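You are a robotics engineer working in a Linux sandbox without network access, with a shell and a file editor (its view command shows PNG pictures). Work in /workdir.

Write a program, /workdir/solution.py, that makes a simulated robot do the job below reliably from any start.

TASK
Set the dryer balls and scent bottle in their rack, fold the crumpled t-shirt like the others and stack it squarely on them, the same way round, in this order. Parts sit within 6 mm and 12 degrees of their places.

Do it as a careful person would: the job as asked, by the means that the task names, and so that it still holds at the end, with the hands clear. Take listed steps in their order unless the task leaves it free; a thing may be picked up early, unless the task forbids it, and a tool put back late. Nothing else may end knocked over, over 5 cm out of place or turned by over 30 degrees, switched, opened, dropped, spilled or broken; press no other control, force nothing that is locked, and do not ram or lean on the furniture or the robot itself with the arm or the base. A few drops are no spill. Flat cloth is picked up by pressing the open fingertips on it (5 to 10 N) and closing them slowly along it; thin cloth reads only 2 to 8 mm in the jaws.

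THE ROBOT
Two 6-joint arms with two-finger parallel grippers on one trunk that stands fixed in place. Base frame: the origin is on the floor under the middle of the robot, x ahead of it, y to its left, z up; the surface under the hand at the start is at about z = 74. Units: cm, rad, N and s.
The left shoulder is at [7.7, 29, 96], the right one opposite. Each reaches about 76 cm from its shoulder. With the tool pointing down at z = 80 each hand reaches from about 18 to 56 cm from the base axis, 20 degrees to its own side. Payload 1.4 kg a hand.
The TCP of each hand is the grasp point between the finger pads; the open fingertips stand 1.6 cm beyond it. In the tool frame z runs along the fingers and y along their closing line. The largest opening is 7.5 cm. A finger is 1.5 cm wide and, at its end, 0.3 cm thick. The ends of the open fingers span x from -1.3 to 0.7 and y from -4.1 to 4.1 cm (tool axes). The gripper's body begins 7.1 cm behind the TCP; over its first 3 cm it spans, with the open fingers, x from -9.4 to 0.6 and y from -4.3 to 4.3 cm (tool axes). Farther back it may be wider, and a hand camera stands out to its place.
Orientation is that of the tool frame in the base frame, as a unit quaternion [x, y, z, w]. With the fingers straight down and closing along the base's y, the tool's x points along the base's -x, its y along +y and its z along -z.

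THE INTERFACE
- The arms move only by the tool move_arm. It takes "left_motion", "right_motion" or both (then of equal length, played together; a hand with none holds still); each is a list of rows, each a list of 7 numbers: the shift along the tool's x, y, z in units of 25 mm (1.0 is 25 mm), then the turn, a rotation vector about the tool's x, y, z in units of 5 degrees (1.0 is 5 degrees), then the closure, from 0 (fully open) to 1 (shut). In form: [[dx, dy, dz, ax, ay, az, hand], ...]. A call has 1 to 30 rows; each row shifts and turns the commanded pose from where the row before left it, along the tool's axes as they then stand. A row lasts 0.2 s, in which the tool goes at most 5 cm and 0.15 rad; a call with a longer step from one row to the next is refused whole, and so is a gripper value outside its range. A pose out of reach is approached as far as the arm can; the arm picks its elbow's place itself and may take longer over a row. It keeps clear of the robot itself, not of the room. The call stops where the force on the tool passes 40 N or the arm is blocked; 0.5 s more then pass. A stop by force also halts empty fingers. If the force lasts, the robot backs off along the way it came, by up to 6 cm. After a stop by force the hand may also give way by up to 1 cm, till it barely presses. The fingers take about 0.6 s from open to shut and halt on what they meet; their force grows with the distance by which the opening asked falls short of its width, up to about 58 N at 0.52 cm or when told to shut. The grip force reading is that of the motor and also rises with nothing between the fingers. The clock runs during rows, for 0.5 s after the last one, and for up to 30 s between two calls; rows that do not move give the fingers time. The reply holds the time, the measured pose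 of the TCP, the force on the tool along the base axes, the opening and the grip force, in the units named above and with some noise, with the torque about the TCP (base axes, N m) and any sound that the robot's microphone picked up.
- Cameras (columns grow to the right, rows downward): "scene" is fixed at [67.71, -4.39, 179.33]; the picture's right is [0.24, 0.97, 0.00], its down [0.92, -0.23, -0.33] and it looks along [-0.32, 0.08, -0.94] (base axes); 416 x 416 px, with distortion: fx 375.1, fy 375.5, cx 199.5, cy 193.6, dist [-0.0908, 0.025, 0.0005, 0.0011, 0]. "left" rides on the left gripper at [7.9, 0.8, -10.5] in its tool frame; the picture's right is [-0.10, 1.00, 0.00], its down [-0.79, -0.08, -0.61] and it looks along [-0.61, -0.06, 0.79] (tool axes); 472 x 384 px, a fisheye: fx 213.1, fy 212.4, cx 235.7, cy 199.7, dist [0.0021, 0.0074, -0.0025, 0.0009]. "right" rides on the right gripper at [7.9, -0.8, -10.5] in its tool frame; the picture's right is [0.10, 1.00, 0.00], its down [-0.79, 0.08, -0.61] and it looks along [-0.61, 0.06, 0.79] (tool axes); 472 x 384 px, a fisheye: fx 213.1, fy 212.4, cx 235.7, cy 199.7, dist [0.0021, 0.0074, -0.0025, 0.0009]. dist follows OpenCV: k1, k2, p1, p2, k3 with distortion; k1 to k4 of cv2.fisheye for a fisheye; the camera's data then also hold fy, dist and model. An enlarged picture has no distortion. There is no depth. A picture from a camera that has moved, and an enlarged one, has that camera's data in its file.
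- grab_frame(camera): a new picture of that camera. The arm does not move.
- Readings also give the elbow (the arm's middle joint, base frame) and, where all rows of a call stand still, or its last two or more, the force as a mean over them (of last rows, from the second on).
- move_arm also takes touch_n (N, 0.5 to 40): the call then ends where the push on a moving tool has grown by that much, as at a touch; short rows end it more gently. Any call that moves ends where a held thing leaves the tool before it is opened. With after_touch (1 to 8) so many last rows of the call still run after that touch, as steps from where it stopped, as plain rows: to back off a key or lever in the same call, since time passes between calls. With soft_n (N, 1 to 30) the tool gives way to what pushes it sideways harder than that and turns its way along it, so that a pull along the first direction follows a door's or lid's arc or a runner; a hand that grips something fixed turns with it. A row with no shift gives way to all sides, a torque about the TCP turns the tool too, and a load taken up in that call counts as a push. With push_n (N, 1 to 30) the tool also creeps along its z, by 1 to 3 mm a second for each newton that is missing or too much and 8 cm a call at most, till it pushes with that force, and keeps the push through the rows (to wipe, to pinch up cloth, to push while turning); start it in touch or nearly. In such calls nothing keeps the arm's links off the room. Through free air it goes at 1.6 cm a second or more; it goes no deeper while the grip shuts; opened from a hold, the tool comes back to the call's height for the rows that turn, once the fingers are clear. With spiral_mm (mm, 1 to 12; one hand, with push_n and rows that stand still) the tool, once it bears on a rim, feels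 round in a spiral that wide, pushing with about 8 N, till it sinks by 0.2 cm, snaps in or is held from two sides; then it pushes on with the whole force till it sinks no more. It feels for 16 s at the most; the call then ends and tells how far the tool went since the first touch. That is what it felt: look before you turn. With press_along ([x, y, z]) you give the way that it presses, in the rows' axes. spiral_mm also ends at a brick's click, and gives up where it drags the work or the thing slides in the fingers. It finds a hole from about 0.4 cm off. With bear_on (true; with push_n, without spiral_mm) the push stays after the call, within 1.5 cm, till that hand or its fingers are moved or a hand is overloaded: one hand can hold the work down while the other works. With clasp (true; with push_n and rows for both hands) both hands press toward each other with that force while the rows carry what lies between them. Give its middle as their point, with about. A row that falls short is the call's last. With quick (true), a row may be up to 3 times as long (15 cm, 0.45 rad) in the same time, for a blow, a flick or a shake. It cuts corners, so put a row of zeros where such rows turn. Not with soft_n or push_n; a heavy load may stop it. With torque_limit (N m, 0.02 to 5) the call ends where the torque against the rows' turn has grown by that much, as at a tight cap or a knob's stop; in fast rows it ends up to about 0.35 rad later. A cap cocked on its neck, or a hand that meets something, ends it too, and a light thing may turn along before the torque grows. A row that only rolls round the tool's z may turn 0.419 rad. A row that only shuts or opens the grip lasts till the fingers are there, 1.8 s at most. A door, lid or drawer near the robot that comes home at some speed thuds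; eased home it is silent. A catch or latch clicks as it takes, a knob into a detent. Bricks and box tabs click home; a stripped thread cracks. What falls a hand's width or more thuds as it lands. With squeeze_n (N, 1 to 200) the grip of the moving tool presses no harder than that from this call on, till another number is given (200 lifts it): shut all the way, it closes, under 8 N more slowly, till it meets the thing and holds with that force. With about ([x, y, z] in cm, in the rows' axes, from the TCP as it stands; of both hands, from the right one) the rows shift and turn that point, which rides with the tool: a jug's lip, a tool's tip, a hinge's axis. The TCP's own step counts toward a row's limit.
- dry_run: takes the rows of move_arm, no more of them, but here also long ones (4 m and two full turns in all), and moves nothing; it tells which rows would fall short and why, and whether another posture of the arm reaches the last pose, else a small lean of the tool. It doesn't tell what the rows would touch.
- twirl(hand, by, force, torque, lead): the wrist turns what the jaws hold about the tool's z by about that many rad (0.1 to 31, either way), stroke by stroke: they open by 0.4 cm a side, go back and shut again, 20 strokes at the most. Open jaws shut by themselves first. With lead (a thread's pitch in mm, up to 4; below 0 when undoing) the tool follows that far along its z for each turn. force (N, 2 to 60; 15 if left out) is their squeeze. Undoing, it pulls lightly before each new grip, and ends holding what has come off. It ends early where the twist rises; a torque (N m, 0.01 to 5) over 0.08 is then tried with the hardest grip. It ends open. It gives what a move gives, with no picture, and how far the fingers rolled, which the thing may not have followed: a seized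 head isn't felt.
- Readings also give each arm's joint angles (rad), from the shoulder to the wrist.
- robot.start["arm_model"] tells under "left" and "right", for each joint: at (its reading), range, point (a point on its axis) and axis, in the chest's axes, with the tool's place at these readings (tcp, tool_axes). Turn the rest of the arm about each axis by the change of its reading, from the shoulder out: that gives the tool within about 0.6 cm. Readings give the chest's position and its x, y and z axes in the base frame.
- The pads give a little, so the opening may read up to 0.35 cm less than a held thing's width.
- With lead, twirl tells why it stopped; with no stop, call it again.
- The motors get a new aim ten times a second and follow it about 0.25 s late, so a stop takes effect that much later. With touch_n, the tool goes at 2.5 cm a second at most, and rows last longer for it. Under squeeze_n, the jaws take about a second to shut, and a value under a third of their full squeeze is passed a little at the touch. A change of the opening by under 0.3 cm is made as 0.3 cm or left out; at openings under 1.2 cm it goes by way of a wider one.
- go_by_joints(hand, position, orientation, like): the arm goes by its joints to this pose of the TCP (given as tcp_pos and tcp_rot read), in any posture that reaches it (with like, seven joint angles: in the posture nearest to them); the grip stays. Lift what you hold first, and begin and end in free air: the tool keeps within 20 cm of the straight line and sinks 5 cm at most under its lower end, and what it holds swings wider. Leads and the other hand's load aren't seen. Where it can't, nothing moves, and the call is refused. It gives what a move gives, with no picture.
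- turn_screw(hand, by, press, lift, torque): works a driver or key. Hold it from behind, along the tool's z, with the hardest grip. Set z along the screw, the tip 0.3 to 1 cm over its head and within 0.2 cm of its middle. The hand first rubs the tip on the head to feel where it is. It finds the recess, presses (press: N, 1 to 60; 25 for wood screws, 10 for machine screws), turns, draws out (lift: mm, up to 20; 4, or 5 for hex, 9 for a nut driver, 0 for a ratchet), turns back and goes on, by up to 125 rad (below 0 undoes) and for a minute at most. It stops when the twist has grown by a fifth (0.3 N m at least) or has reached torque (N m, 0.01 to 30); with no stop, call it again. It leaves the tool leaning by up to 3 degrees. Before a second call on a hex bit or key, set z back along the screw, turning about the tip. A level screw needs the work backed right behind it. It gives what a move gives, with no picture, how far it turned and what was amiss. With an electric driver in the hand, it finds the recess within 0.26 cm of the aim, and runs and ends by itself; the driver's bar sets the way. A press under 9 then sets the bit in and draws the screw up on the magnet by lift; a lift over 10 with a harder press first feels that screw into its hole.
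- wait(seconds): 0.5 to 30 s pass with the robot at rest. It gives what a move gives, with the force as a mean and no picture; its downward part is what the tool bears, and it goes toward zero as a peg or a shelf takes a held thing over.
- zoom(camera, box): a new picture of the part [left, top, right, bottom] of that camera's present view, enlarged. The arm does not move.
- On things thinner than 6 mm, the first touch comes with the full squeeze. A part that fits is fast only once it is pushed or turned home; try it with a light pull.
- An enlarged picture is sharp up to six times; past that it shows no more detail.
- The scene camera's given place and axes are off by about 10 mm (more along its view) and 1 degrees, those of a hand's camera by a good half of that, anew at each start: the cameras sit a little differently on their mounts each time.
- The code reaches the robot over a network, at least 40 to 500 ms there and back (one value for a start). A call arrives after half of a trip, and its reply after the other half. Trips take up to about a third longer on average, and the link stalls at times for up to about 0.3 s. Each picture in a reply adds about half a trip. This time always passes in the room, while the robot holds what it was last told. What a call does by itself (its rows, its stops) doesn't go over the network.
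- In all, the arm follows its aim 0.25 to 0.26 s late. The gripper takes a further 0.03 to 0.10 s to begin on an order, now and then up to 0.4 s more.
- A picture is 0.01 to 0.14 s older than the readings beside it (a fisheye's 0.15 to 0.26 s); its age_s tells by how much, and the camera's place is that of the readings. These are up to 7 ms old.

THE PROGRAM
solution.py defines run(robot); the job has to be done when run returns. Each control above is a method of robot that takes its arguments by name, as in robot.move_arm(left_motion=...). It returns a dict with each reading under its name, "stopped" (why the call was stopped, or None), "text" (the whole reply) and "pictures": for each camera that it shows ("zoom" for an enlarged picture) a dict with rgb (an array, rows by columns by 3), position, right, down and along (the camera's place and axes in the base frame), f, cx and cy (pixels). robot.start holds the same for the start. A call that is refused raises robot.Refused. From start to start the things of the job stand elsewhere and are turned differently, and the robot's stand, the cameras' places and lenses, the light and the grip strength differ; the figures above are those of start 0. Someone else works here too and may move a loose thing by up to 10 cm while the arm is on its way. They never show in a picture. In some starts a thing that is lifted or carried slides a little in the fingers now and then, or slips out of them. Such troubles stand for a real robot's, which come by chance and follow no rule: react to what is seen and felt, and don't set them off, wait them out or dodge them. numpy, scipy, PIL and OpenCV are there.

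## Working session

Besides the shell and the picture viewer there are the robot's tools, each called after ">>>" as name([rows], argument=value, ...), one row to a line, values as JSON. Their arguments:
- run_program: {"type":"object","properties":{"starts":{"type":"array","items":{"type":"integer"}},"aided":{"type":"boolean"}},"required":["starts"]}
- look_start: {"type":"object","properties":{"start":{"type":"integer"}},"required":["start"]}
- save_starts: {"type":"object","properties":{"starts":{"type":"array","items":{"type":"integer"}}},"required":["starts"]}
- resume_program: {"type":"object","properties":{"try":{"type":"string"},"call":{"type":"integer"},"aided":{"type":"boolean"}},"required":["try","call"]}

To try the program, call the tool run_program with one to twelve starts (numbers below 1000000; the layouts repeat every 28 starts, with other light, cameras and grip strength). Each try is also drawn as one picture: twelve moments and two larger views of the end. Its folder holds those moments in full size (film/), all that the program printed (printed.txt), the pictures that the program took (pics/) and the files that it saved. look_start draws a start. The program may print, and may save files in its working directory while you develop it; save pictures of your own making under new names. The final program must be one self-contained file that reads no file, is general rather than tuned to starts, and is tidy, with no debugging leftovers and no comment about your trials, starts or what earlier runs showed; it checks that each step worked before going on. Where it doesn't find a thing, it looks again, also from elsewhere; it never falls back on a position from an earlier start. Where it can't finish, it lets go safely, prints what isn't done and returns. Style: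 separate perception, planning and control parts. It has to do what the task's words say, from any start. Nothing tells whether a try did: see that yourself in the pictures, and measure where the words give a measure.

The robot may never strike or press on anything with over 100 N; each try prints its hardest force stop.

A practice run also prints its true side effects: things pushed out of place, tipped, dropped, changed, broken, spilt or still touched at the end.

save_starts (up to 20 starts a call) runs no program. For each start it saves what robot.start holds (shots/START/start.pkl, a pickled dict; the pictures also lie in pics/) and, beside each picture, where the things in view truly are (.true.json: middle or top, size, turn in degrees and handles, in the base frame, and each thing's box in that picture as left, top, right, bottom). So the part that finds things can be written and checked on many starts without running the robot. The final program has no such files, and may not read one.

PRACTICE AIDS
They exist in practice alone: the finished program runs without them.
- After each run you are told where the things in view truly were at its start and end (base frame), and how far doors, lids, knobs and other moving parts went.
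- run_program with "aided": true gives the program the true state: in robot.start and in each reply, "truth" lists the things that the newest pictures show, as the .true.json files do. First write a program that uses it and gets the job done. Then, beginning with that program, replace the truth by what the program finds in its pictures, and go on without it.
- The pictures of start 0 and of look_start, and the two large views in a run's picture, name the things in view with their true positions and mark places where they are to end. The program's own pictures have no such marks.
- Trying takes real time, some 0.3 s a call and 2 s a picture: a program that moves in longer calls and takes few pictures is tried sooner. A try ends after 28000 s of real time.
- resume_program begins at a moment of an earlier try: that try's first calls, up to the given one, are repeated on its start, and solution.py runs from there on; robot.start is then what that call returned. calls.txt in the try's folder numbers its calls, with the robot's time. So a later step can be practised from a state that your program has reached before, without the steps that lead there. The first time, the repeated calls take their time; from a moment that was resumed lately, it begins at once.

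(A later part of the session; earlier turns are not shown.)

```bash
cd /workdir; cat src/h_fold.py | sed -n 1,420p
```

```text
CLOTH_FORCE, CLOTH_THICKNESS = 40.0, (0.1, 1.3)
HEM_WIDTH, SHOULDER_WIDTH, WIDEST_STRIP, FOLDED_LENGTH = 15.8, 16.8, 20.0, 22.3
TIGHT_GAP, ROOMY_GAP = -2.0, 2.2
ROUNDS = 7


class ClothHands:
    """Pinches cloth that the scene camera has shown, carries it and lets it go."""

    def __init__(self, place):
        self.place, self.arms, self.eyes = place, place.arms, place.eyes
        self.offsets, self.held, self.caution = {hand: [] for hand in SIDE}, {}, 0.6

    def offset(self, hand, point):
        """By how much the arm's readings differ from the scene camera's view near a point, as learned at the pinches."""
        known = self.offsets[hand] + [(point + (60.0, 0.0, 0.0), np.zeros(3))]
        weights = [0.7 ** (len(known) - k) / (length((point - spot)[:2]) + 2.0) ** 3 for k, (spot, _) in enumerate(known)]
        return np.average([offset for _, offset in known], axis=0, weights=weights)

    def plan(self, options, waypoints, least_gap=TIGHT_GAP):
        """The score, the pinches and the paths of the best carry that the robot allows."""
        plans = plan_carries(options, waypoints, self.place.obstacles())
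        plans = [plan for plan in plans if len(options) == 1 or min(map(arm_gap, *last(plan).values())) > least_gap]
        for margin, (score, pinches, paths) in itertools.product((self.caution + 0.7, self.caution), plans):
            read = {hand: [shifted(pose, self.offset(hand, pose.pos)) for pose in with_hops(hand, path)] for hand, path in paths.items()}
            if len(pinches) == 1 or self.arms.keep_apart(read, margin):
                if len(pinches) == 2: log('   gap %.1f margin %.1f' % (min(map(arm_gap, *read.values())), margin))  #D
                return score, pinches, paths
        return -math.inf, None, None

    def plan_alone(self, options, waypoints):
        """The pinch of the hand that follows the waypoints better."""
        return max((self.plan({hand: options[hand]}, {hand: waypoints}) for hand in options), key=first)[1]

    def sight(self, hand, shirt, spot):
        """Where a spot of the shirt lies in the arm's readings, told by the shirt's rim in the picture from above."""
        view, guess = self.eyes.hand(hand), self.offset(hand, spot) * (1, 1, 0)
        rim = shirt.rim[length(shirt.rim - spot[:2]) < 18.0]
        seen, turn, match = register(view, at(rim, CLOTH_Z) + guess, shirt.outward(rim), spot + guess,
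                                     np.array([1.3, 1.3, 0.8, 0.06, 0.06, 0.05]), 0.5)
        tip = view.tool.pos + view.tool.rot @ FINGERTIP
        log('   sight', hand, spot[:2], 'guess', guess, 'offset', tip + (seen - tip) @ turn - spot, '%.2f' % match)  #D
        if match < 0.4:
            raise Trouble("the shirt does not lie where it did")
        return tip + (seen - tip) @ turn

    def rehearse(self, shirt, paths, spots):
        """Takes the empty hands to where a carry will end, to learn how their readings differ there, and back."""
        above = {hand: raised(path[0], SAFE_Z - path[0].pos[2]) for hand, path in paths.items()}
        self.arms.travel(above)
        offsets = {hand: [self.offset(hand, spot)] for hand, spot in spots.items()}
        for height in (12.0, 7.0):
            self.arms.move({hand: [raised(path[-1], height)] for hand, path in paths.items()})
            for hand, spot in spots.items():
                with contextlib.suppress(Trouble):
                    offsets[hand].append(self.sight(hand, shirt, spot) - spot)
        for hand, spot in spots.items():
            self.offsets[hand].append((spot, np.median(offsets[hand], axis=0)))
        self.arms.move({hand: [pose] for hand, pose in above.items()})

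    def miss(self, hand, shirt, pinch):
        """The way along the table from the fingertips, which bear on it, to the spot that they are to pinch."""
        view = self.eyes.hand(hand)
        tip = view.tool.pos + view.tool.rot @ fingertip(pinch.pose.rot)
        distances = length(shirt.rim - pinch.spot[:2])
        rim = shirt.rim[distances < distances.min() + 5.0]
        seen, _, match = register(view, tip + at(rim - pinch.spot[:2], 0.3), shirt.outward(rim), tip,
                                  np.array([0.9, 0.9, 0.15, 0.04, 0.04, 0.05]), 1.0)
        log('   miss', hand, seen - tip, '%.2f' % match, 'z %.1f' % tip[2])  #D
        return (seen - tip) * (1, 1, 0) * (match > 0.5)

    def tip(self, hand, pinch):
        pose = self.arms.pose(hand)
        return pose.pos + pose.rot @ fingertip(pinch.pose.rot)

    def touch(self, shirt, pinches, aims, push):
        """Brings the fingertips down on their spots. Mends the aims, which are in the arms' readings, where they miss."""
        arms, hands = self.arms, list(aims)
        for last_try in (False, False, True):
            above = {hand: arms.pose(hand).pos - self.tip(hand, pinches[hand]) + aims[hand] + 2.0 * UP for hand in hands}
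            arms.shift({hand: above[hand] - arms.pose(hand).pos for hand in hands})
            arms.settle(above, 0.35, 2, (1, 1, 0))
            arms.press(hands, 2.0, push)
            for hand in hands[:]:
                miss = self.miss(hand, shirt, pinches[hand]) if shirt else np.zeros(3)
                tip, spot = self.tip(hand, pinches[hand]), pinches[hand].spot
                self.offsets[hand].append((spot, tip + miss - 0.4 * UP - spot))
                aims[hand] = at(aims[hand] + miss, min(tip[2], aims[hand][2] + 0.5))
                if length(miss) < 0.8 or last_try:
                    hands.remove(hand)
            if not hands:
                return
            self.hover(hands)

    def hover(self, hands):
        self.arms.shift({hand: (4.3 + self.arms.lag(hand)) * UP for hand in hands})

    def pinch(self, shirt, pinches, opening=3.5):
        """Takes hold of the cloth. The shirt's silhouette, if there is one, guides the hands."""
        arms = self.arms
        if not pinches:
            raise Trouble("the hands cannot reach the shirt")
        arms.park([hand for hand in SIDE if hand not in pinches])
        arms.plan_opening(pinches, opening)
        log('  pinch', {h: (p.spot[:2], int(p.yaw), p.tilt, round(float(p.score), 1)) for h, p in pinches.items()})  #D
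        arms.travel({hand: shifted(pinch.pose, self.offset(hand, pinch.spot) + 4.0 * UP) for hand, pinch in pinches.items()})
        aims = {hand: self.sight(hand, shirt, pinch.spot) if shirt else pinch.spot for hand, pinch in pinches.items()}
        self.held = dict(pinches)
        for push, wider, dip in ((9.0, 0.5, 0.0), (11.0, 1.2, 0.07), (14.0, None, None)):
            self.touch(shirt, self.held, aims, push)
            arms.shut(aims, CLOTH_FORCE)
            log('   shut', [arms.opening(h) for h in aims])  #D
            aims = {hand: aim for hand, aim in aims.items() if not self.holds(hand)}
            if not aims or not wider:
                break
            with contextlib.suppress(Trouble):
                self.hover(aims)
            arms.plan_opening(aims, opening + wider)
            for hand in aims:
                inward = at(-0.6 * unit(pinches[hand].outward), 0.0)
                aims[hand] = aims[hand] + inward
                self.held[hand] = self.held[hand]._replace(spot=self.held[hand].spot + inward)
            arms.move({hand: [Pose(arms.aim[hand].pos + 0.1 * UP, turn_about(at(dip * unit(pinches[hand].outward + 90), 0.0)) @ arms.aim[hand].rot)]
                       for hand in aims})
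        self.check()

    def holds(self, hand):
        return CLOTH_THICKNESS[0] <= self.arms.opening(hand) <= CLOTH_THICKNESS[1]

    def check(self):
        for hand in self.held:
            if not self.holds(hand):
                raise Trouble(f"the {hand} hand holds no cloth")

    def carry(self, waypoints, step=3.0, settle=False):
        paths = {}
        for hand, pinch in self.held.items():
            ahead = [Waypoint(point + self.offset(hand, point), turn, lean) for point, turn, lean in waypoints[hand]]
            paths[hand] = follow(hand, pinch, ahead, np.zeros((0, 4)), NEEDED_EASINGS)[0]
            if paths[hand] is None:
                raise Trouble(f"the {hand} arm cannot carry the shirt there")
        self.arms.move(paths, step)
        if settle:
            self.arms.settle({hand: path[-1].pos for hand, path in paths.items()}, 0.45, 1, (1, 1, 0))
        log('   carried', {h: (self.arms.pose(h).pos - p[-1].pos, self.arms.opening(h)) for h, p in paths.items()})  #D
        self.check()

    def release(self, onward=(0.0, 0.0), opening=2.7):
        """Lets go and rises; moving onward meanwhile lays the pinched edge down."""
        hands, self.held = list(self.held), {}
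        if hands:
            self.arms.set_opening(hands, opening)
            self.arms.shift({hand: at(onward, 5.0) for hand in hands})

    def put_down(self):
        """Ends a carry that went wrong: brings cloth that hangs high back to where it was taken, and lets go."""
        if self.arms.unsure == set(SIDE):
            self.caution = min(self.caution + 0.4, 1.8)
        try:
            if any(self.arms.aim[hand].pos[2] > 84.0 for hand in self.held):
                self.arms.move({hand: [shifted(pinch.pose, self.offset(hand, pinch.spot) + 4.5 * UP)] for hand, pinch in self.held.items()})
        except Trouble as trouble:
            print(f"Putting the shirt down: {trouble}.")
        try:
            self.release()
        except Trouble as trouble:
            print(f"Letting the shirt go: {trouble}.")


class Folding:
    """Spreads the shirt, folds it and stacks it on the pile."""

    def __init__(self, place, racking):
        self.place, self.racking, self.arms, self.eyes, self.hands = place, racking, place.arms, place.eyes, ClothHands(place)
        self.site = self.frame = None
        self.chance, self.leeway, self.mishaps = np.random.default_rng(0), 0.0, 0

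    def run(self):
        """Gives what is left undone. A fold that does not come out neat is shaken out and made again."""
        place = self.place
        place.find_pile()
        self.site = Site(place.table, place.rack, place.pile, self.eyes.scene())
        for count in range(ROUNDS):
            try:
                self.spread(count == 0)
                self.racking.mend()
                self.fold_sides()
                self.attempt("Folding the shirt in half", self.fold_in_half)
                return self.square_up(*self.attempt("Stacking the shirt", self.stack))
            except Spoiled as reason:
                print(f"Folding the shirt anew: {reason}.")
                self.leeway += 0.1
        return ["the shirt is not folded and stacked"]

    def recover(self, name, trouble):
        print(f"{name}: {trouble}.")
        self.mishaps += 1
        self.hands.put_down()

    def attempt(self, name, step, *arguments):
        self.mishaps = 0
        for _ in range(3):
            try:
                return step(*arguments)
            except Trouble as trouble:
                self.recover(name, trouble)
        raise Spoiled(name.lower() + " did not work")

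    def options(self, hand, spot, outward, slack):
        """The pinches at a spot on the table. After mishaps, chance has a say in which is best."""
        options = pinch_options(hand, at(spot, TABLE_Z), outward, slack, self.place.obstacles())
        return [option._replace(score=option.score + self.chance.normal(0.0, 0.08 * min(self.mishaps, 3))) for option in options]

    def edge_options(self, hand, shirt, near, inside, slack):
        """The pinches that take the shirt's rim near a place, so far inside it."""
        rim = shirt.nearest(near + self.chance.normal(0.0, 0.6 * min(self.mishaps, 3), 2))
        spot = rim - inside * shirt.outward(rim)
        return self.options(hand, spot, angle_of(shirt.outward(rim)), slack) if spot[0] > self.place.table.near + 1.2 else []

    # Spreading

    def spread(self, heaped):
        """Lays the shirt out flat and face down, with the collar toward the robot."""
        lays, self.mishaps = [], 0
        for count in range(20):
            mark('spread', self)  #D
            try:
                shirt = self.place.look_at_shirt()
                collar, body = find_neck(shirt)
                if collar and not shirt.face_up:
                    self.frame = body_frame(shirt, collar)
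                    if lies_flat(shirt, self.frame, 0.9 + 0.04 * count) and self.site.suits(self.frame):
                        return
                self.lay_anew(shirt, collar, body, lays, heaped and count < 3)
                self.mishaps = 0
            except Trouble as trouble:
                self.recover("Spreading the shirt", trouble)
        raise Spoiled("it could not be spread out")

    def lay_anew(self, shirt, collar, body, lays, heaped):
        """Lays the shirt down by the best hold that it offers, and notes which; no hold is tried on and on."""
        if collar and lays[-4:] != ["shoulders"] * 4 and self.lay_by_shoulders(shirt, collar):
            return lays.append("shoulders")
        if heaped and shirt.area < HEAP_AREA:
            return self.open_heap(shirt)
        body = collar or body
        face_down, face_up = body_holds(shirt, body) if body else ([], [])
        if self.shake_out_by_any(shirt, face_down, lays):
            return
        if body and "shoulders" not in lays[-2:] and self.lay_by_shoulders(shirt, body):
            return lays.append("shoulders")
        if self.shake_out_by_any(shirt, face_up, lays):
            return
        neck_at_right = body and abs(wrap(body.heading - 95.0)) < 35.0
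        if (neck_at_right and "reversal" not in lays[-2:]) or len(lays) % 9 == 8:
            lays.append("reversal")
            if self.reverse(shirt):
                return
        if not self.shake_out_by_any(shirt, corner_holds(shirt, self.chance), lays):
            self.fetch(shirt)

    def shake_out_by_any(self, shirt, holds, lays):
        for hold in holds:
            if hold.name == "corners" or lays[-4:].count(hold.name) < 2:
                lays.append(hold.name)
                if self.shake_out(shirt, hold):
                    return True
                lays.pop()
        return False

    def open_heap(self, shirt):
        """Shakes a heap out by its corners on the near side. If the hands cannot take both, draws the left one out first."""
        corners = shirt.corners()
        hold = Hold("heap", corners[[(corners @ unit(direction)).argmax() for direction in HEAP_DIRECTIONS]], LAY_AWAY)
        if not self.shake_out(shirt, hold) and not any(self.tug(shirt, hold.spots[0], 8.0 * unit(way)) for way in (100, 130, 70)):
            raise Trouble("the hands cannot reach the heap")

    def fetch(self, shirt):
        """Drags a shirt that two hands cannot take toward the middle of the free table."""
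        way = self.site.middle - shirt.centre + self.chance.normal(0.0, 3.0, 2)
        spots = [spot for spots in outer_spots(shirt, self.chance) for spot in sorted(spots, key=lambda spot: -spot @ way)]
        if not any(self.tug(shirt, spot, way * (1.0 + 6.0 / length(way))) for spot in spots):
            raise Trouble("the hands cannot reach the shirt")

    def tug(self, shirt, corner, way):
        """Draws a corner along the table. Gives whether an arm can do so."""
        log('  tug', way)  #D
        return self.lead(shirt, corner, [Waypoint(at(corner + share * way, TABLE_Z + 2.0), 0.0, None) for share in (0.1, 0.5, 1.0)])

    def reverse(self, shirt):
        """Brings the shirt's right end over to the left, where both hands reach it. Gives whether an arm can do so."""
        log('  reversal')  #D
        end = self.site.for_lay[LAY_AWAY][0].world((-19.0, 17.0))
        return any(self.lead(shirt, corner, reversal_waypoints(corner, end)) for corner in sorted(shirt.corners(), key=last)[:3])

    def lead(self, shirt, corner, waypoints):
        """Leads a corner through the waypoints with either hand. Gives whether an arm can do so."""
        slack = 50 + 20 * min(self.mishaps, 2)
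        pinches = self.hands.plan_alone({hand: self.edge_options(hand, shirt, corner, 0.9, slack) for hand in SIDE}, waypoints)
        if pinches:
            self.hands.pinch(shirt, pinches, 3.0)
            self.hands.carry({hand: waypoints for hand in pinches})
            self.hands.release(unit(angle_of(waypoints[-1].point - waypoints[-2].point)), 3.0)
        return bool(pinches)

    def plan_lay(self, options, goals, lay, width=0.0, least_gap=TIGHT_GAP):
        """The pinches and the goal of the first lay that the arms can make."""
        if all(options.values()):
            start, apart = bar_frame({hand: options[hand][0].spot for hand in SIDE})
            for goal in goals * int(abs(wrap(start.heading)) < 115):
                stations = hoist_stations(start, goal, lay) + lay_stations(goal, lay)
                widths = [apart] * len(HOIST) + [max(apart, width)] * len(lay)
                waypoints = {hand: [bar_waypoints([station], wide, start.heading)[hand][0] for station, wide in zip(stations, widths)]
                             for hand in SIDE}
                pinches = self.hands.plan(options, waypoints, least_gap)[1]
                if pinches:
                    return pinches, goal
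        return None, None

    def shake_out(self, shirt, hold):
        """Lifts the shirt by a hold, draws the hands apart and lays it down away from the robot. Gives whether the arms can do so."""
        if not 12.0 < length(hold.spots[0] - hold.spots[1]) < 42.0:
            return False
        hands, widest = self.hands, SHAKE_WIDTH if hold.lay == LAY_AWAY else 2 * BODY_HALF + 1.0
        options = {hand: self.edge_options(hand, shirt, spot, 0.9, 50) for hand, spot in zip(SIDE, hold.spots)}
        least_gap = TIGHT_GAP if hold.name == "heap" else ROOMY_GAP
        pinches, goal = self.plan_lay(options, self.site.for_lay[hold.lay][:3], hold.lay, widest, least_gap)
        if pinches is None:
            return False
        log('  hold', hold.name, 'long' if hold.lay != LAY_AWAY else 'short')  #D
        hands.pinch(shirt, pinches, 3.0)
        start, width = bar_frame({hand: pinch.spot for hand, pinch in pinches.items()})
        hoist = hoist_stations(start, goal, hold.lay)
        hands.carry(bar_waypoints(hoist, width, start.heading), 4.0)
        while width < widest:
            before, step = self.span(), min(7.0, widest - width)
            hands.carry(bar_waypoints(hoist[-1:], width + step, start.heading))
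            if self.span() - before < step - 2.2:
                width = self.span() - 1.0
                log('   taut at', width)  #D
                break
            width += step
        hands.carry(bar_waypoints(lay_stations(goal, hold.lay), width, start.heading), 4.0)
        hands.release(opening=3.0)
        return True

    def span(self):
        return length(self.arms.pose("left").pos - self.arms.pose("right").pos)

    def lay_by_shoulders(self, shirt, collar):
        """Lays the shirt down by its shoulders, which leaves it face down. Gives whether the arms can do so."""
        for reach in SHOULDER_REACHES:
            log('  shoulder lay', reach)  #D
            spots = shoulder_spots(shirt, collar, reach)
            options = {hand: self.edge_options(hand, shirt, spot, 0.5, 30) for hand, spot in zip(SIDE, spots)}
            if length(spots[0] - spots[1]) > 20.0 and self.lay_toward(shirt, options, shoulder_lay(reach)):
                return True
        return False

    def lay_toward(self, shirt, options, lay):
        """Lifts the shirt and lays it down toward the robot, so that it trails flat behind the hands."""
        hands = self.hands
        pinches, goal = self.plan_lay(options, self.site.for_folding, lay)
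        if pinches is None:
            return False
        hands.pinch(shirt, pinches)
        start, width = bar_frame({hand: pinch.spot for hand, pinch in pinches.items()})
        hands.carry(bar_waypoints(hoist_stations(start, goal, lay), width + 0.5, start.heading), 4.0)
        hands.carry(bar_waypoints(lay_stations(goal, lay), width + 0.5, start.heading))
        hands.release(-3.0 * unit(goal.heading), 3.0)
        return True

    # Folding

    def look(self):
        shirt = self.place.look_at_shirt()
        self.frame = follow_neck(shirt, self.frame)
        log('strip', self.frame.origin, *np.array([shirt.sides(self.frame, a) for a in (5, 11, 17, 23, 29, 35, 41)]).T, ts())  #D
        ahead = self.frame.local(shirt.rim)[:, 0]
        if abs(ahead.min()) > 3.5 or abs(ahead.max() - SHIRT_LENGTH - 1.5) > 4.0:
            raise Spoiled("it does not lie stretched out")
        return shirt

    def fold_flap(self, shirt, grip, flat, width, stations, lift, drop):
        """Turns the cloth at the place grip over, so that the shirt gets this width at the stations along its axis.

        The hand goes toward the mirror image of flat, which is where that place would lie on a smooth shirt.
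        It stops short, and goes on by what the scene camera shows of the crease. Gives whether a hand can do so."""
        frame, hands, side = self.frame, self.hands, np.sign(grip[1])
        other = np.mean([abs(shirt.sides(frame, ahead)[int(side < 0)]) for ahead in stations])
        crease = side * (width / 2 + np.clip(width / 2 + 0.7 - other, -0.7, 0.7) * (other < width / 2 + 3.0))
        held = np.array([flat[0], 2 * crease - flat[1] + 1.2 * side])
        waypoints = flap_waypoints(frame.world(grip), frame.world(held), lift, drop)
        height = waypoints[-1].point[2]
        options = {hand: self.options(hand, frame.world(grip), frame.heading + 90 * side, 30) for hand in SIDE}
        pinches = hands.plan_alone(options, waypoints + [Waypoint(at(frame.world(held - (0.0, 3.0 * side)), height), 0.0, None)])
        if pinches is None:
            return False
        hands.pinch(shirt, pinches)
        for _ in range(4):
            hands.carry({hand: waypoints for hand in pinches}, 2.0, settle=True)
            view = self.eyes.zoom(frame.world((np.mean(stations), crease)), 16.0)
            points = find_crease(view, frame, stations, side)
            log('   crease %.1f' % crease, 'held', held, points[:, 0].astype(int), points[:, 1])  #D
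            pull = crease_pull(points, held, crease) if len(points) else np.array([0.0, 2 * crease - flat[1] - held[1]])
            if abs(pull[0]) < 1.2 and pull[1] * side > -0.6:
                break
            held = np.clip(held + pull, (flat[0] - 3.5, -7.0), (flat[0] + 2.5, 7.0))
            waypoints = [Waypoint(at(frame.world(held), height), 0.0, None)]
        hands.release(-1.0 * side * frame.axes[1])
        return True

    def fold_hem_corner(self, side):
        shirt = self.look()
        for ahead in shirt.end(self.frame, side * 12.0) - np.array([6.0, 7.5, 9.5, 11.5]):
            grip = (ahead, shirt.sides(self.frame, ahead)[int(side > 0)] - side)
            if self.fold_flap(shirt, grip, grip, HEM_WIDTH, ahead + np.arange(-3.0, 3.1, 1.5), 4.5, 1.2):
                return
        raise Trouble("the hands cannot reach the hem")
```

```bash
cd /workdir; sed -n 420,545p src/h_fold.py; cat src/z_run.py
```

```text
    def fold_sleeve(self, side):
        shirt = self.look()
        rim = self.frame.local(shirt.rim)
        grip = rim[side * rim[:, 1] > (side * rim[:, 1]).max() - 1.0].mean(axis=0) - (0.0, 0.6 * side)
        if not self.fold_flap(shirt, grip, stretched_sleeve(grip), SHOULDER_WIDTH, np.arange(6.0, 21.0, 2.0), 7.0, 1.5):
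            raise Trouble("the hands cannot reach the sleeve")

    def tidy_strip(self):
        """Folds in what still sticks out at the sides. Gives the strip."""
        for last_look in (False, False, False, True):
            shirt = self.look()
            self.frame = body_frame(shirt, self.frame)
            rim = self.frame.local(shirt.rim)
            log('   width %.1f %.1f' % (rim[:, 1].min(), rim[:, 1].max()))  #D
            if np.ptp(rim[:, 1]) < WIDEST_STRIP + self.leeway:
                return shirt
            side = np.sign(rim[np.abs(rim[:, 1]).argmax(), 1])
            tip = rim[side * rim[:, 1] > (side * rim[:, 1]).max() - 0.5]
            tip = tip[len(tip) // 2] - (0.0, 0.6 * side)
            stations = np.clip(tip[0], 8.0, SHIRT_LENGTH - 4.0) + np.arange(-3.0, 3.1, 1.5)
            if last_look or not self.fold_flap(shirt, tip, tip, SHOULDER_WIDTH, stations, 4.5, 1.5):
                raise Spoiled("it is too wide")

    def fold_sides(self):
        mark('sides', self)  #D
        for step, side in itertools.product((self.fold_hem_corner, self.fold_sleeve), (1, -1)):
            self.attempt("Folding a side in", step, side)

    def fold_in_half(self):
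        """Lifts the neck, which draws the hem nearer, and lays it just beyond the hem."""
        mark('half', self)  #D
        hands, shirt, frame = self.hands, self.tidy_strip(), self.frame
        strip = np.mean([shirt.end(frame, across) for across in (-6.0, 0.0, 6.0)])
        for wider in (0.0, 0.6, 1.2):
            grips = neck_grips(shirt, frame, wider)
            options = {hand: self.options(hand, frame.world(grips[hand]), frame.heading + 180 - 10 * side, 20) for hand, side in SIDE.items()}
            waypoints = neck_waypoints(frame, grips, NECK_LIFT + half_fold_stations(strip - 12.0))
            _, pinches, paths = hands.plan(options, waypoints)
            log('   half', frame.origin, '%.1f strip %.1f' % (frame.heading, strip), np.array(list(grips.values())).ravel())  #D
            if pinches:
                hands.rehearse(shirt, paths, {hand: at(waypoints[hand][-1].point, TABLE_Z) for hand in SIDE})
                break
        hands.pinch(shirt, pinches, 3.9)
        hands.carry(neck_waypoints(frame, grips, NECK_LIFT))
        middle = frame.world((22.0, 0.0))
        lying = find_shirt(self.eyes.zoom(middle, 24.0), middle, 26.0, self.place.pile)
        if lying is None:
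            raise Trouble("the hem is not seen")
        hem = np.mean([lying.end(frame, across) for across in (-6.0, 0.0, 6.0)])
        aside = np.mean([lying.sides(frame, hem - back) for back in (3.0, 5.0, 7.0)])
        log('   hem %.1f aside %.1f' % (hem, aside), ts())  #D
        frame = Frame(frame.world((0.0, np.clip(aside, -2.0, 2.0))), frame.heading)
        beyond = np.clip(2 * FOLDED_LENGTH - strip - 3.2, -0.2, 2.3)
        hands.carry(neck_waypoints(frame, grips, half_fold_stations(hem + beyond)), settle=True)
        hands.release(2.0 * unit(frame.heading), 2.3)
        self.frame = Frame(frame.world((hem - 9.0, 0.0)), frame.heading)

    # Stacking

    def stack(self):
        mark('stack', self)  #D
        place, hands = self.place, self.hands
        shirt = place.look_at_shirt()
        package, size = find_package(shirt, self.frame.heading)
        faults = [fault for fault, excess in package_faults(shirt, package, size).items() if excess > self.leeway]
        log('package', package.origin, '%.1f' % package.heading, 'size', size, 'fill %.2f' % (shirt.area / size.prod()), ts())  #D
        if faults:
            raise Spoiled(", ".join(faults))
        if not place.look_at_pile(17.0):
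            place.find_pile()
        bare = place.overlook_pile()
        rim = package.local(shirt.rim)
        grip = rim[(rim @ (1.0, 1.0)).argmin()] + (1.5, 1.5)
        log('   grip', grip)  #D
        waypoints = {"right": square_drag(package, grip, place.pile)}
        options = self.options("right", package.world(grip), package.heading + angle_of(grip), 10)
        hands.pinch(shirt, hands.plan({"right": options}, waypoints)[1], 4.5)
        deeper = np.clip(BITE_DEPTH * (self.arms.opening("right") - USUAL_BITE), -1.0, 1.5)  # a thick bite lies deep in the corner
        hands.offsets["right"].append((at(place.pile.origin, TABLE_Z), at(deeper * place.pile.axes[1], 0.0)))
        hands.carry(waypoints, settle=True)
        self.arms.shift({"right": -1.0 * UP})
        hands.release(opening=3.7)
        mark('stacked', self)  #D
        return bare, size, package.local(shirt.print_centre)

    def square_up(self, bare, size, duck):
        """Draws the shirt on the pile into its place if it lies beside it; failing that, takes it off again. Gives what is left undone.

        bare is a view of the pile without it; size and the place of the print are those that it had on the table."""
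        pile = self.place.pile
        for last_look in (False, False, True):
            shift, fault = stack_fault(bare, self.place.overlook_pile(), pile, size, duck)
            log('over', shift, '%.1f' % fault, te())  #D
            last_look = last_look or not 0.6 < length(shift) < 6.0
            if fault < self.leeway + 0.3 * last_look:
                return []
            if last_look:
                break
            way = -shift / length(shift)
            grip = shift + way / np.abs(way / (size / 2 - 1.8)).max()
            with contextlib.suppress(Spoiled):
                self.attempt("Squaring the shirt", self.draw_on_pile, grip, [at(pile.world(grip - shift), PILE_Z + 2.5)])
        corner = np.clip(shift, -4.0, 4.0) + (size / 2 - 2.2) * (-1, 1)
        aside, middle = pile.world(corner + (0.0, 14.0)), self.site.middle + (0.0, 10.0)
        try:
            self.attempt("Taking the shirt off the pile", self.draw_on_pile, corner,
                         [at(aside, PILE_Z + 7.0), at(middle, PILE_Z), at(middle, CLOTH_Z + 2.0)])
        except Spoiled:
            return ["the shirt does not lie square on the pile"]
        raise Spoiled("it did not lie square on the pile")

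    def draw_on_pile(self, grip, points):
        """Pinches the shirt on the pile at a place of the pile's frame, and draws it through the points."""
        pile, hands = self.place.pile, self.hands
        spot = at(pile.world(grip * (1.0 - 0.1 * self.mishaps)), PILE_Z + 1.0)
        options = pinch_options("right", spot, pile.heading + angle_of(grip), 50, np.zeros((0, 4)), 0.0)
        waypoints = {"right": [Waypoint(point, 0.0, None) for point in [spot + 1.5 * UP] + points]}
        hands.pinch(None, hands.plan({"right": options}, waypoints)[1], 4.0)
        hands.carry(waypoints, settle=True)
        hands.release(opening=3.5)


def run(robot):
    robot = spy(robot)  #D
    place, undone = Workplace(robot), {}
    racking = Racking(place)
    for name, stage in (("finding the rack", place.find_table_and_rack), ("racking", racking.run),
                        ("folding", Folding(place, racking).run), ("racking", racking.mend)):
        try:
            undone[name] = stage() or []
        except Exception as trouble:  # whatever has gone wrong, the hands let go safely
            import traceback; log('EXC', traceback.format_exc()[-400:])  #D
            undone[name] = [f"{name} ({trouble})"]
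            place.arms.let_go_gently()
            if place.rack is None:
                break
    place.arms.park()
    undone = sum(undone.values(), [])
    print("Not done: " + "; ".join(undone) if undone else "Done.")
```

```bash
cd /workdir; cat src/b_see_cloth.py
```

```text
def mirrored(half):
    """A symmetric line, from its half on the side of +y, which begins in the middle."""
    half = np.array(half, float)
    return np.vstack([half[:0:-1] * (1, -1), half])


def spaced(corners, step):
    """Points at even steps along the line through the corners, and the normals to their right."""
    run = np.append(0.0, np.cumsum(length(np.diff(corners, axis=0))))
    places = np.linspace(0.0, run[-1], int(run[-1] / step) + 1)
    points = np.column_stack([np.interp(places, run, values) for values in corners.T])
    ahead = np.gradient(points, axis=0)
    return points, ahead[:, ::-1] * (1, -1) / length(ahead)[:, None]


# The flat shirt's frame has its origin between the tips of the collar and heads toward the hem.
SHIRT_LENGTH, BODY_HALF = 42.5, 15.3
SHOULDER_LINE = mirrored([(1.3, 0.0), (0.9, 3.2), (0.0, 5.2), (1.1, 6.3), (2.3, 8.9), (4.6, 14.0)])
NOTCH, NOTCH_SCALES = mirrored([(1.3, 0.0), (0.9, 3.2), (0.0, 5.2), (1.1, 6.3)]), ((1.0, 1.0), (1.45, 0.95), (1.2, 0.88))
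NECK_LINE = mirrored([(1.3, 0.0), (0.9, 3.2), (0.0, 5.2), (1.1, 6.3), (1.9, 8.0)])
SHIRT_OUTLINE = mirrored([(0.0, 0.0), (0.0, 5.2), (4.6, 14.0), (13.0, 23.0), (19.0, 20.0), (19.0, 16.0), (42.5, 15.3), (42.5, 0.0)])
SHIRT_COVER = np.vstack([spaced(SHIRT_OUTLINE, 4.0)[0], list(itertools.product((12, 22, 32), (-8, 0, 8)))])

# A folded shirt's frame has its origin in the middle and heads toward the collar.
FOLDED_OUTLINE = mirrored([(10.2, 0.0), (10.5, 3.0), (11.3, 5.0), (10.1, 6.1), (9.0, 9.0), (0.0, 9.2), (-10.0, 8.6),
                           (-10.7, 5.0), (-11.0, 0.0)])
DUCK = np.array([-4.1, 0.0])
DUCK_OUTLINE = np.array([(-5.1, 0.0) + 3.35 * unit(a) for a in range(50, 311, 20)] +
                        [(-0.9, -0.2) + 2.1 * unit(a) for a in range(-45, 101, 29)])
CLOTH_Z = TABLE_Z + 0.4


def cleaned(likeness):
    return ndimage.binary_opening(cv2.GaussianBlur(np.float32(likeness), (0, 0), 0.8) > 0.5, np.ones((3, 3)))


def cloth_mask(plan):
    return cleaned(np.maximum(plan.teal(), plan.yellow()))


def depth_map(plan, mask):
    """How deep each cell lies within the mask, or outside it; an unseen cell takes after the nearest seen one."""
    mask = mask[tuple(ndimage.distance_transform_edt(~plan.seen, return_distances=False, return_indices=True))]
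    depth = np.where(mask, ndimage.distance_transform_edt(mask) - 0.5, 0.5 - ndimage.distance_transform_edt(~mask))
    return cv2.GaussianBlur(np.float32(depth * plan.step), (0, 0), 0.8)


class Silhouette:
    """A piece of cloth as seen from above."""

    def __init__(self, plan, mask):
        self.plan, self.mask, self.depths = plan, mask, depth_map(plan, mask)
        self.centre, self.area = plan.xy[mask].mean(axis=0), mask.sum() * plan.step ** 2
        contour = max(cv2.findContours(np.uint8(mask), cv2.RETR_EXTERNAL, cv2.CHAIN_APPROX_NONE)[0], key=len)
        self.rim = plan.place(contour[::2, 0, ::-1])
        self.rim += self.depth(self.rim)[:, None] * self.outward(self.rim)
        self.whole = (plan.read(ndimage.binary_erosion(plan.seen, iterations=3), self.rim) < 0.5).sum() < 6
        printed = plan.yellow() * mask
        self.face_up = printed.sum() * plan.step ** 2 > 4.0
        self.print_centre = np.tensordot(printed, plan.xy) / max(printed.sum(), 1.0)

    def depth(self, xy):
        return self.plan.read(self.depths, xy)

    def outward(self, xy, reach=1.2):
        ring = np.array([unit(a) for a in range(0, 360, 30)])
        way = -self.depth(np.asarray(xy)[..., None, :] + reach * ring) @ ring
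        return way / np.maximum(length(way), 1e-6)[..., None]

    def nearest(self, xy):
        return self.rim[length(self.rim - xy).argmin()]

    def corners(self):
        """The places where the rim juts out."""
        juts = (0.5 - self.plan.ring_mean(self.mask, 0.0, 3.0)[0]) * (self.mask & (self.depths < self.plan.step))
        return np.array(self.plan.peaks(juts, min(0.09, 0.9 * juts.max()), 4.0))

    def extremes(self, directions):
        """The places where the rim reaches farthest in these directions."""
        return np.array([self.rim[(self.rim @ unit(direction)).argmax()] for direction in directions])

    def sides(self, frame, ahead):
        """Where the rim lies to the right and to the left of a frame's axis, so far along it."""
        local = frame.local(self.rim)
        miss = np.abs(local[:, 0] - ahead)
        across = local[miss < max(0.7, miss.min() + 0.1), 1]
        return np.array([across.min(), across.max()])

    def end(self, frame, across):
        """How far the cloth reaches along a frame's axis, so far to the left of it."""
        return self.sides(Frame(frame.origin, frame.heading + 90), across)[0] * -1


def find_shirt(view, centre, half, pile):
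    """The silhouette of the largest piece of cloth beside the pile, or None."""
    plan = Plan(view, centre, half, CLOTH_Z, 0.25)
    rays = at(plan.xy, CLOTH_Z) - view.position
    from_pile = np.min([pile.distance(view.position + rays * (z - view.position[2]) / rays[..., 2:], PILE_SIZE)
                        for z in (TABLE_Z, PILE_Z)], axis=0)
    for gap in (-99.0, 0.5, 1.5, 3.0):
        labels, count = ndimage.label(cloth_mask(plan) & plan.seen & (from_pile > gap))
        areas = np.bincount(labels[from_pile > 3.0], minlength=count + 1)[1:] * plan.step ** 2
        if count == 0 or areas.max() < 80.0:
            return None
        mask = ndimage.binary_fill_holes(labels == 1 + areas.argmax())
        if (mask & (from_pile < max(gap, -3.0) + 0.5)).sum() * plan.step ** 2 < 6.0:
            break
    return Silhouette(plan, mask)


def snap_frame(shirt, frame, points):
    """The frame near a guess that brings a model's points onto the rim, and by how much they miss it."""
    def misses(change):
        return shirt.depth(Frame(frame.origin + change[:2], frame.heading + change[2]).world(points))

    fit = least_squares(misses, np.zeros(3), loss="soft_l1", f_scale=0.3, x_scale=(1, 1, 4), diff_step=None)
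    return Frame(frame.origin + fit.x[:2], frame.heading + fit.x[2]), np.abs(fit.fun)


def collar_doubt(shirt, frame):
    """How little the cloth at a notch of the rim looks like a collar: a dark rib with a seam, between two sloping shoulders."""
    across, ahead = np.arange(-4.5, 4.6, 0.3), np.arange(-1.5, 3.5, 0.05)
    edge = ahead[(shirt.depth(frame.world(np.dstack(np.meshgrid(ahead, across)))) > 0).argmax(axis=1)]
    points = np.dstack(np.broadcast_arrays(edge[:, None] + np.arange(0.0, 7.0, 0.1), across[:, None]))
    light = ndimage.uniform_filter1d(shirt.plan.read(shirt.plan.light, frame.world(points)), 5, axis=0)
    seam = (ndimage.grey_closing(light, size=(1, 11)) - light)[:, 10:23].max(axis=1)
    rib = np.median(light[:, 25:], axis=1) - light[:, 5:18].mean(axis=1)
    shoulders = shirt.depth(frame.world([(1.2, -8.5), (1.2, 8.5), (5.0, -8.5), (5.0, 8.5)])) * (1, 1, -1, -1)
    lacks = (0.07, 0.03 if shirt.face_up else 0.06) - np.percentile([seam, rib], 35, axis=1)
    return np.clip(lacks, 0.0, 0.1) @ (1.3, 0.8) + 0.06 * np.clip(shoulders, 0.0, 2.0).sum()


def find_collar(shirt):
    """The shirt's frame as its collar tells it, and the doubt about it."""
    line, nape = spaced(NOTCH, 0.4)[0], NOTCH[len(NOTCH) // 2]
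    chest = np.moveaxis(np.mgrid[6:13:3, -6:7:3], 0, -1).reshape(-1, 2)
    guesses, fits = [], []
    for heading in range(0, 360, 5):
        turned = Frame((0, 0), heading)
        costs = np.minimum(np.abs(shirt.depth(shirt.rim[:, None] + turned.world(line - nape))), 1.5).mean(axis=1)
        costs += (shirt.depth(shirt.rim[:, None] + turned.world(chest - nape)) < 0).mean(axis=1)
        guesses += [(costs[k], Frame(shirt.rim[k] - turned.world(nape), heading)) for k in np.argsort(costs)[:12]]
    for _, guess in sorted(guesses, key=first):
        if len(fits) < 8 and all(length(guess.origin - frame.origin) > 4.0 for frame, _ in fits):
            frame, misses = min((snap_frame(shirt, guess, line * scale) for scale in NOTCH_SCALES), key=lambda fit: fit[1].mean())
            fits.append((frame, misses.mean() + collar_doubt(shirt, frame)))
    return min(fits, key=last)


def find_body(shirt):
    """The frame of a shirt that lies roughly open, told by its whole outline, and the mean misfit. Its ends may be tucked in."""
    fits = []
    for heading, tucked in itertools.product(range(0, 360, 15), (0.0, 4.0)):
        end = SHIRT_LENGTH - tucked
        line = np.vstack([spaced(SHOULDER_LINE, 1.0)[0], spaced(mirrored([(end, 0.0), (end, BODY_HALF), (21.0, BODY_HALF)]), 1.5)[0]])
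        frame, misses = snap_frame(shirt, Frame(shirt.centre - end / 2 * unit(heading), heading), line)
        sleeves = shirt.depth(frame.world([(12.0, -BODY_HALF - 2.0), (12.0, BODY_HALF + 2.0)]))
        fits.append((frame, np.minimum(misses, 3.0).mean() + 0.02 * tucked - 0.1 * np.clip(sleeves, -2.0, 0.0).sum()))
    return min(fits, key=last)


def find_neck(shirt):
    """The shirt's frame as the collar tells it and as the body does, each None where it is doubtful."""
    (collar, doubt), (body, misfit) = find_collar(shirt), find_body(shirt)
    log('shirt', shirt.centre, 'area %.0f collar' % shirt.area, collar.origin, '%.0f %.2f body' % (collar.heading, doubt), body.origin, '%.0f %.2f' % (body.heading, misfit), shirt.face_up, ts())  #D
    agree = misfit < 1.35 and length(collar.origin - body.origin) < 3.0 and abs(wrap(collar.heading - body.heading)) < 15.0
    return collar if doubt < (0.35 if agree else 0.2) and shirt.area > 600.0 else None, body if misfit < 1.35 else None


def body_frame(shirt, collar):
    """The shirt's frame, its axis set through the middle of the body."""
    stations = np.arange(25.0, 38.0, 3.0)
    middles = [shirt.sides(collar, ahead).mean() for ahead in stations]
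    slope, start = np.polyfit(np.append(stations, [0.0] * 3), np.append(middles, [0.0] * 3), 1)
    return Frame(collar.world((0.0, start)), collar.heading + math.degrees(math.atan(slope)))


def lies_flat(shirt, frame, leeway):
    """Whether the body and the sleeves lie spread out. What is folded in later may be curled a little."""
    hem = np.array([shirt.end(frame, across) for across in (-9.0, -4.5, 0.0, 4.5, 9.0)])
    sides = np.abs([shirt.sides(frame, ahead) for ahead in (25.0, 30.0, 35.0, hem.min() - 4.0)]) - BODY_HALF
    across = frame.local(shirt.rim)[:, 1]
    faults = (np.ptp(hem) / 3.0, np.abs(hem - SHIRT_LENGTH - 1.0).max() / 2.7, sides.max() / 2.6, -sides.min() / 3.3,
              (22.0 - min(across.max(), -across.min())) / 5.5)
    log('   flat? hem', hem, 'sides', sides.ravel(), 'area %.0f' % shirt.area, np.array(faults))  #D
    return max(faults) < leeway


def follow_neck(shirt, frame):
    """The frame of a shirt whose neck may have shifted a little, while its hem has stayed."""
    neck, misses = snap_frame(shirt, frame, spaced(NECK_LINE, 0.6)[0])
    if misses.mean() > 0.45 or length(neck.origin - frame.origin) > 4.0:
        return frame
    return Frame(neck.origin, angle_of(frame.world((SHIRT_LENGTH - 3.0, 0.0)) - neck.origin))


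def find_crease(view, frame, stations, side):
    """The points (in the frame) where the cloth ends on one side, at those stations along the axis that are in view."""
    plan = Plan(view, frame.world((np.mean(stations), 11.0 * side)), np.ptp(stations) / 2 + 9.0, CLOTH_Z, 0.2)
    depths, clear, points = depth_map(plan, cloth_mask(plan)), ndimage.binary_erosion(plan.seen, iterations=3), []
    for ahead in stations:
        line = np.array([(ahead, side * across) for across in np.arange(16.0, 5.0, -0.05)])
        edge = (plan.read(depths, frame.world(line)) > 0).argmax()
        if edge > 0 and plan.read(clear, frame.world(line[edge])) > 0.5:
            points.append(line[edge])
    return np.reshape(points, (-1, 2))


def find_package(shirt, heading):
    """The frame and the size of the least rectangle round a folded shirt that heads roughly this way."""
    frames = [Frame(shirt.centre, heading + turn) for turn in np.arange(-20.0, 20.1, 0.5)]
    frame = min(frames, key=lambda frame: np.ptp(np.percentile(frame.local(shirt.rim), (3, 97), axis=0), axis=0).prod())
    ends = np.percentile(frame.local(shirt.rim), (1, 99), axis=0)
    return Frame(frame.world(ends.mean(axis=0)), frame.heading), np.ptp(ends, axis=0)


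def jut(shirt, frame, size):
    """By how much a part of a folded shirt sticks out beyond the bulk of its side, at the most."""
    juts = []
    for quarter in range(4):
        turned = Frame(frame.origin, frame.heading + 90 * quarter)
        side = [shirt.end(turned, across) for across in np.linspace(-0.4, 0.4, 17) * size[1 - quarter % 2]]
        juts.append(turned.local(shirt.rim)[:, 0].max() - np.percentile(side, 60))
    return max(juts)


def crease_area(shirt, frame, size):
    """How much (sq cm) of a folded shirt's top is shaded by creases, leaving out its rim, its collar and its print."""
    plan = shirt.plan
    plain = (shirt.depths > 1.8) & (length(plan.xy - frame.world((size[0] / 2, 0.0))) > 7.5)
    plain &= (plan.teal() > 0.5) & ~ndimage.binary_dilation(plan.yellow() > 0.1, iterations=3)
    light = cv2.GaussianBlur(plan.light, (0, 0), 1.0)
    return (plain & (ndimage.grey_closing(light, size=(9, 9)) - light > 0.12)).sum() * plan.step ** 2


def package_faults(shirt, frame, size):
    """By how much (about cm) a folded shirt is beyond each of the limits of a neat one."""
    duck = frame.local(shirt.print_centre) if shirt.face_up else np.full(2, 9.0)
    log('   jut %.1f' % jut(shirt, frame, size), 'duck', duck, 'creases %.0f' % crease_area(shirt, frame, size))  #D
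    return {"size": np.abs(size - PILE_SIZE).max() - 2.1, "not square": 20.0 * (0.855 - shirt.area / size.prod()),
            "something sticks out": jut(shirt, frame, size) - 1.5, "collar not in the middle": abs(duck[1]) - 2.6,
            "print": abs(duck[0] - DUCK[0]) - 3.0, "not smooth": (crease_area(shirt, frame, size) - 14.0) / 20.0}


def outline_from_above(view, frame, z):
    """How far the cloth at the height z reaches back and right, and ahead and left, in a frame; and where its print lies."""
    plan = Plan(view, frame.origin, 24.0, z, 0.25)
    labels, count = ndimage.label(ndimage.binary_closing(cloth_mask(plan), iterations=2) & plan.seen)
    if count == 0:
        raise Trouble("the pile is not seen")
    cloth = Silhouette(plan, ndimage.binary_fill_holes(labels == 1 + np.bincount(labels.ravel())[1:].argmax()))
    return np.percentile(frame.local(cloth.rim), (2, 98), axis=0), frame.local(cloth.print_centre) if cloth.face_up else None


def register(view, points, normals, pivot, spread, bulk=0.0):
    """Fits a rim of teal cloth to the picture, by a shift and a turn (rad) about the pivot of the given spread.

    Cloth that stands up by bulk may hide the rim on its far side. Gives where the pivot truly is, the turn
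    as a matrix, and the share of the visible rim that fits."""
    level = points[:, 2].mean()
    plan = Plan(view, points[:, :2].mean(axis=0), np.ptp(points[:, :2], axis=0) / 2 + 9.0, level, 0.2)
    depths, clear = depth_map(plan, cleaned(plan.teal())), ndimage.binary_erosion(plan.seen, iterations=2)
    rays = points - view.position
    slopes = (rays[:, :2] * normals).sum(axis=1) / -rays[:, 2]
    doubt = 0.2 + 0.35 * np.abs(slopes) + bulk * np.maximum(slopes, 0.0) + 0.012 * length(points - pivot)

    def traces(change):
        rays = pivot + change[:3] + (points - pivot) @ turn_about(change[3:]).T - view.position
        return (view.position + rays * (level - view.position[2]) / np.minimum(rays[:, 2:], -0.5))[:, :2]

    def misses(change, seen):
        return np.append(plan.read(depths, traces(change * spread)) * seen / doubt, 1.5 * change)

    def cost(change):
        places = traces(change * spread)
        miss = np.minimum(np.abs(plan.read(depths, places)) / (doubt + 0.4), 2.0)
        return np.where(plan.read(clear, places) > 0.5, miss, 0.8).mean() + 0.02 * change @ change

    change = min((np.array([x, y, 0, 0, 0, 0]) for x, y in itertools.product(np.linspace(-2.4, 2.4, 13), repeat=2)), key=cost)
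    for softness in (2.0, 1.0, 1.0):
        seen = plan.read(clear, traces(change * spread)) > 0.5
        fit = least_squares(misses, change, args=(seen,), loss="cauchy", f_scale=softness, diff_step=None)
        change = fit.x
    share = (np.abs(fit.fun[:-6]) < 1.5)[seen].sum() / max(seen.sum(), 15)
    return pivot + (change * spread)[:3], turn_about((change * spread)[3:]), share


def find_duck(view, centre, half, z):
    """The frame of the folded shirt whose top lies at the height z, told by its print and its outline, and the match."""
    plan = Plan(view, centre, np.add(half, 14.0), z, 0.4)
    teal, yellow = (np.where(plan.seen, values, 0.5) for values in (plan.teal(), plan.yellow()))
    rim, outward = spaced(FOLDED_OUTLINE, 2.0)
    terms = ((teal, rim - 2.0 * outward, 1.0), (teal, rim + 3.5 * outward, -1.0), (yellow, [(-6.5, 0), (-4, 0), (-0.8, 0)], 0.5))
    ducks = plan.peaks(plan.ring_mean(yellow, 0.0, 2.0)[0] * plan.ring_mean(teal, 5.0, 6.0)[0] * plan.seen, 0.35, 8.0)[:4]
    frames = [Frame(duck - Frame((0, 0), heading).world(DUCK + (back, 0)), heading)
              for duck in ducks for heading in range(0, 360, 4) for back in (-1.0, 0.5)]
    fits = [(frame, sum(weight * plan.read(values, frame.world(spots)).mean() for values, spots, weight in terms) / 1.5)
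            for frame in frames]
    return max(fits, key=last, default=(None, 0.0))


def fit_pile(view, pile, spot, spread):
    """Where the view shows a spot on the pile's top, the turn that levels the view, and the match."""
    rim, outward = spaced(FOLDED_OUTLINE, 1.0)
    rim, outward = pile.world(rim), outward @ pile.axes
    faces_camera = ((view.position[:2] - rim) * outward).sum(axis=1) > 0
    duck = pile.world(DUCK_OUTLINE)
    points = np.vstack([at(rim, np.where(faces_camera, TABLE_Z + 0.6, PILE_Z - 0.6)), at(duck, PILE_Z)])
    inward = pile.world(DUCK) - duck
    return register(view, points, np.vstack([outward, 0.1 * inward]), at(pile.world(spot), PILE_Z), spread)


def stack_fault(bare, stacked, pile, size, duck):
    """How far the shirt lies beside the pile's middle, and by how much it is beyond the limits of a square stack.

    bare and stacked are views from one place, before and after; the shirt has this size and its print at the place duck."""
    frame = find_duck(bare, pile.origin, 6.0, PILE_Z)[0] or pile
    middle, turn, _ = fit_pile(bare, Frame(frame.origin, pile.heading), (0.0, 0.0), (1.5, 1.5, 0.7, 0.05, 0.05, 0.07))
    frame = Frame(middle, pile.heading + angle_of(turn[:, 0]))
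    edges, _ = outline_from_above(bare, frame, middle[2] - 0.5)
    overhangs = (outline_from_above(stacked, frame, middle[2] + 1.3)[0] - edges) * [[-1.0], [1.0]]
    seen = outline_from_above(stacked, frame, middle[2] + 3.5)[1]
    log('   overhangs', overhangs.ravel(), 'edges', edges.ravel(), 'duck', None if seen is None else seen - duck)  #D
    recesses = overhangs.max(axis=0) + PILE_SIZE - size
    faults = overhangs.max() - 2.1, recesses.max() - 2.9, 9.0 if seen is None else np.abs(seen - duck).max() - 3.5
    return 0.65 * (overhangs[1] - overhangs[0]), max(faults)
```

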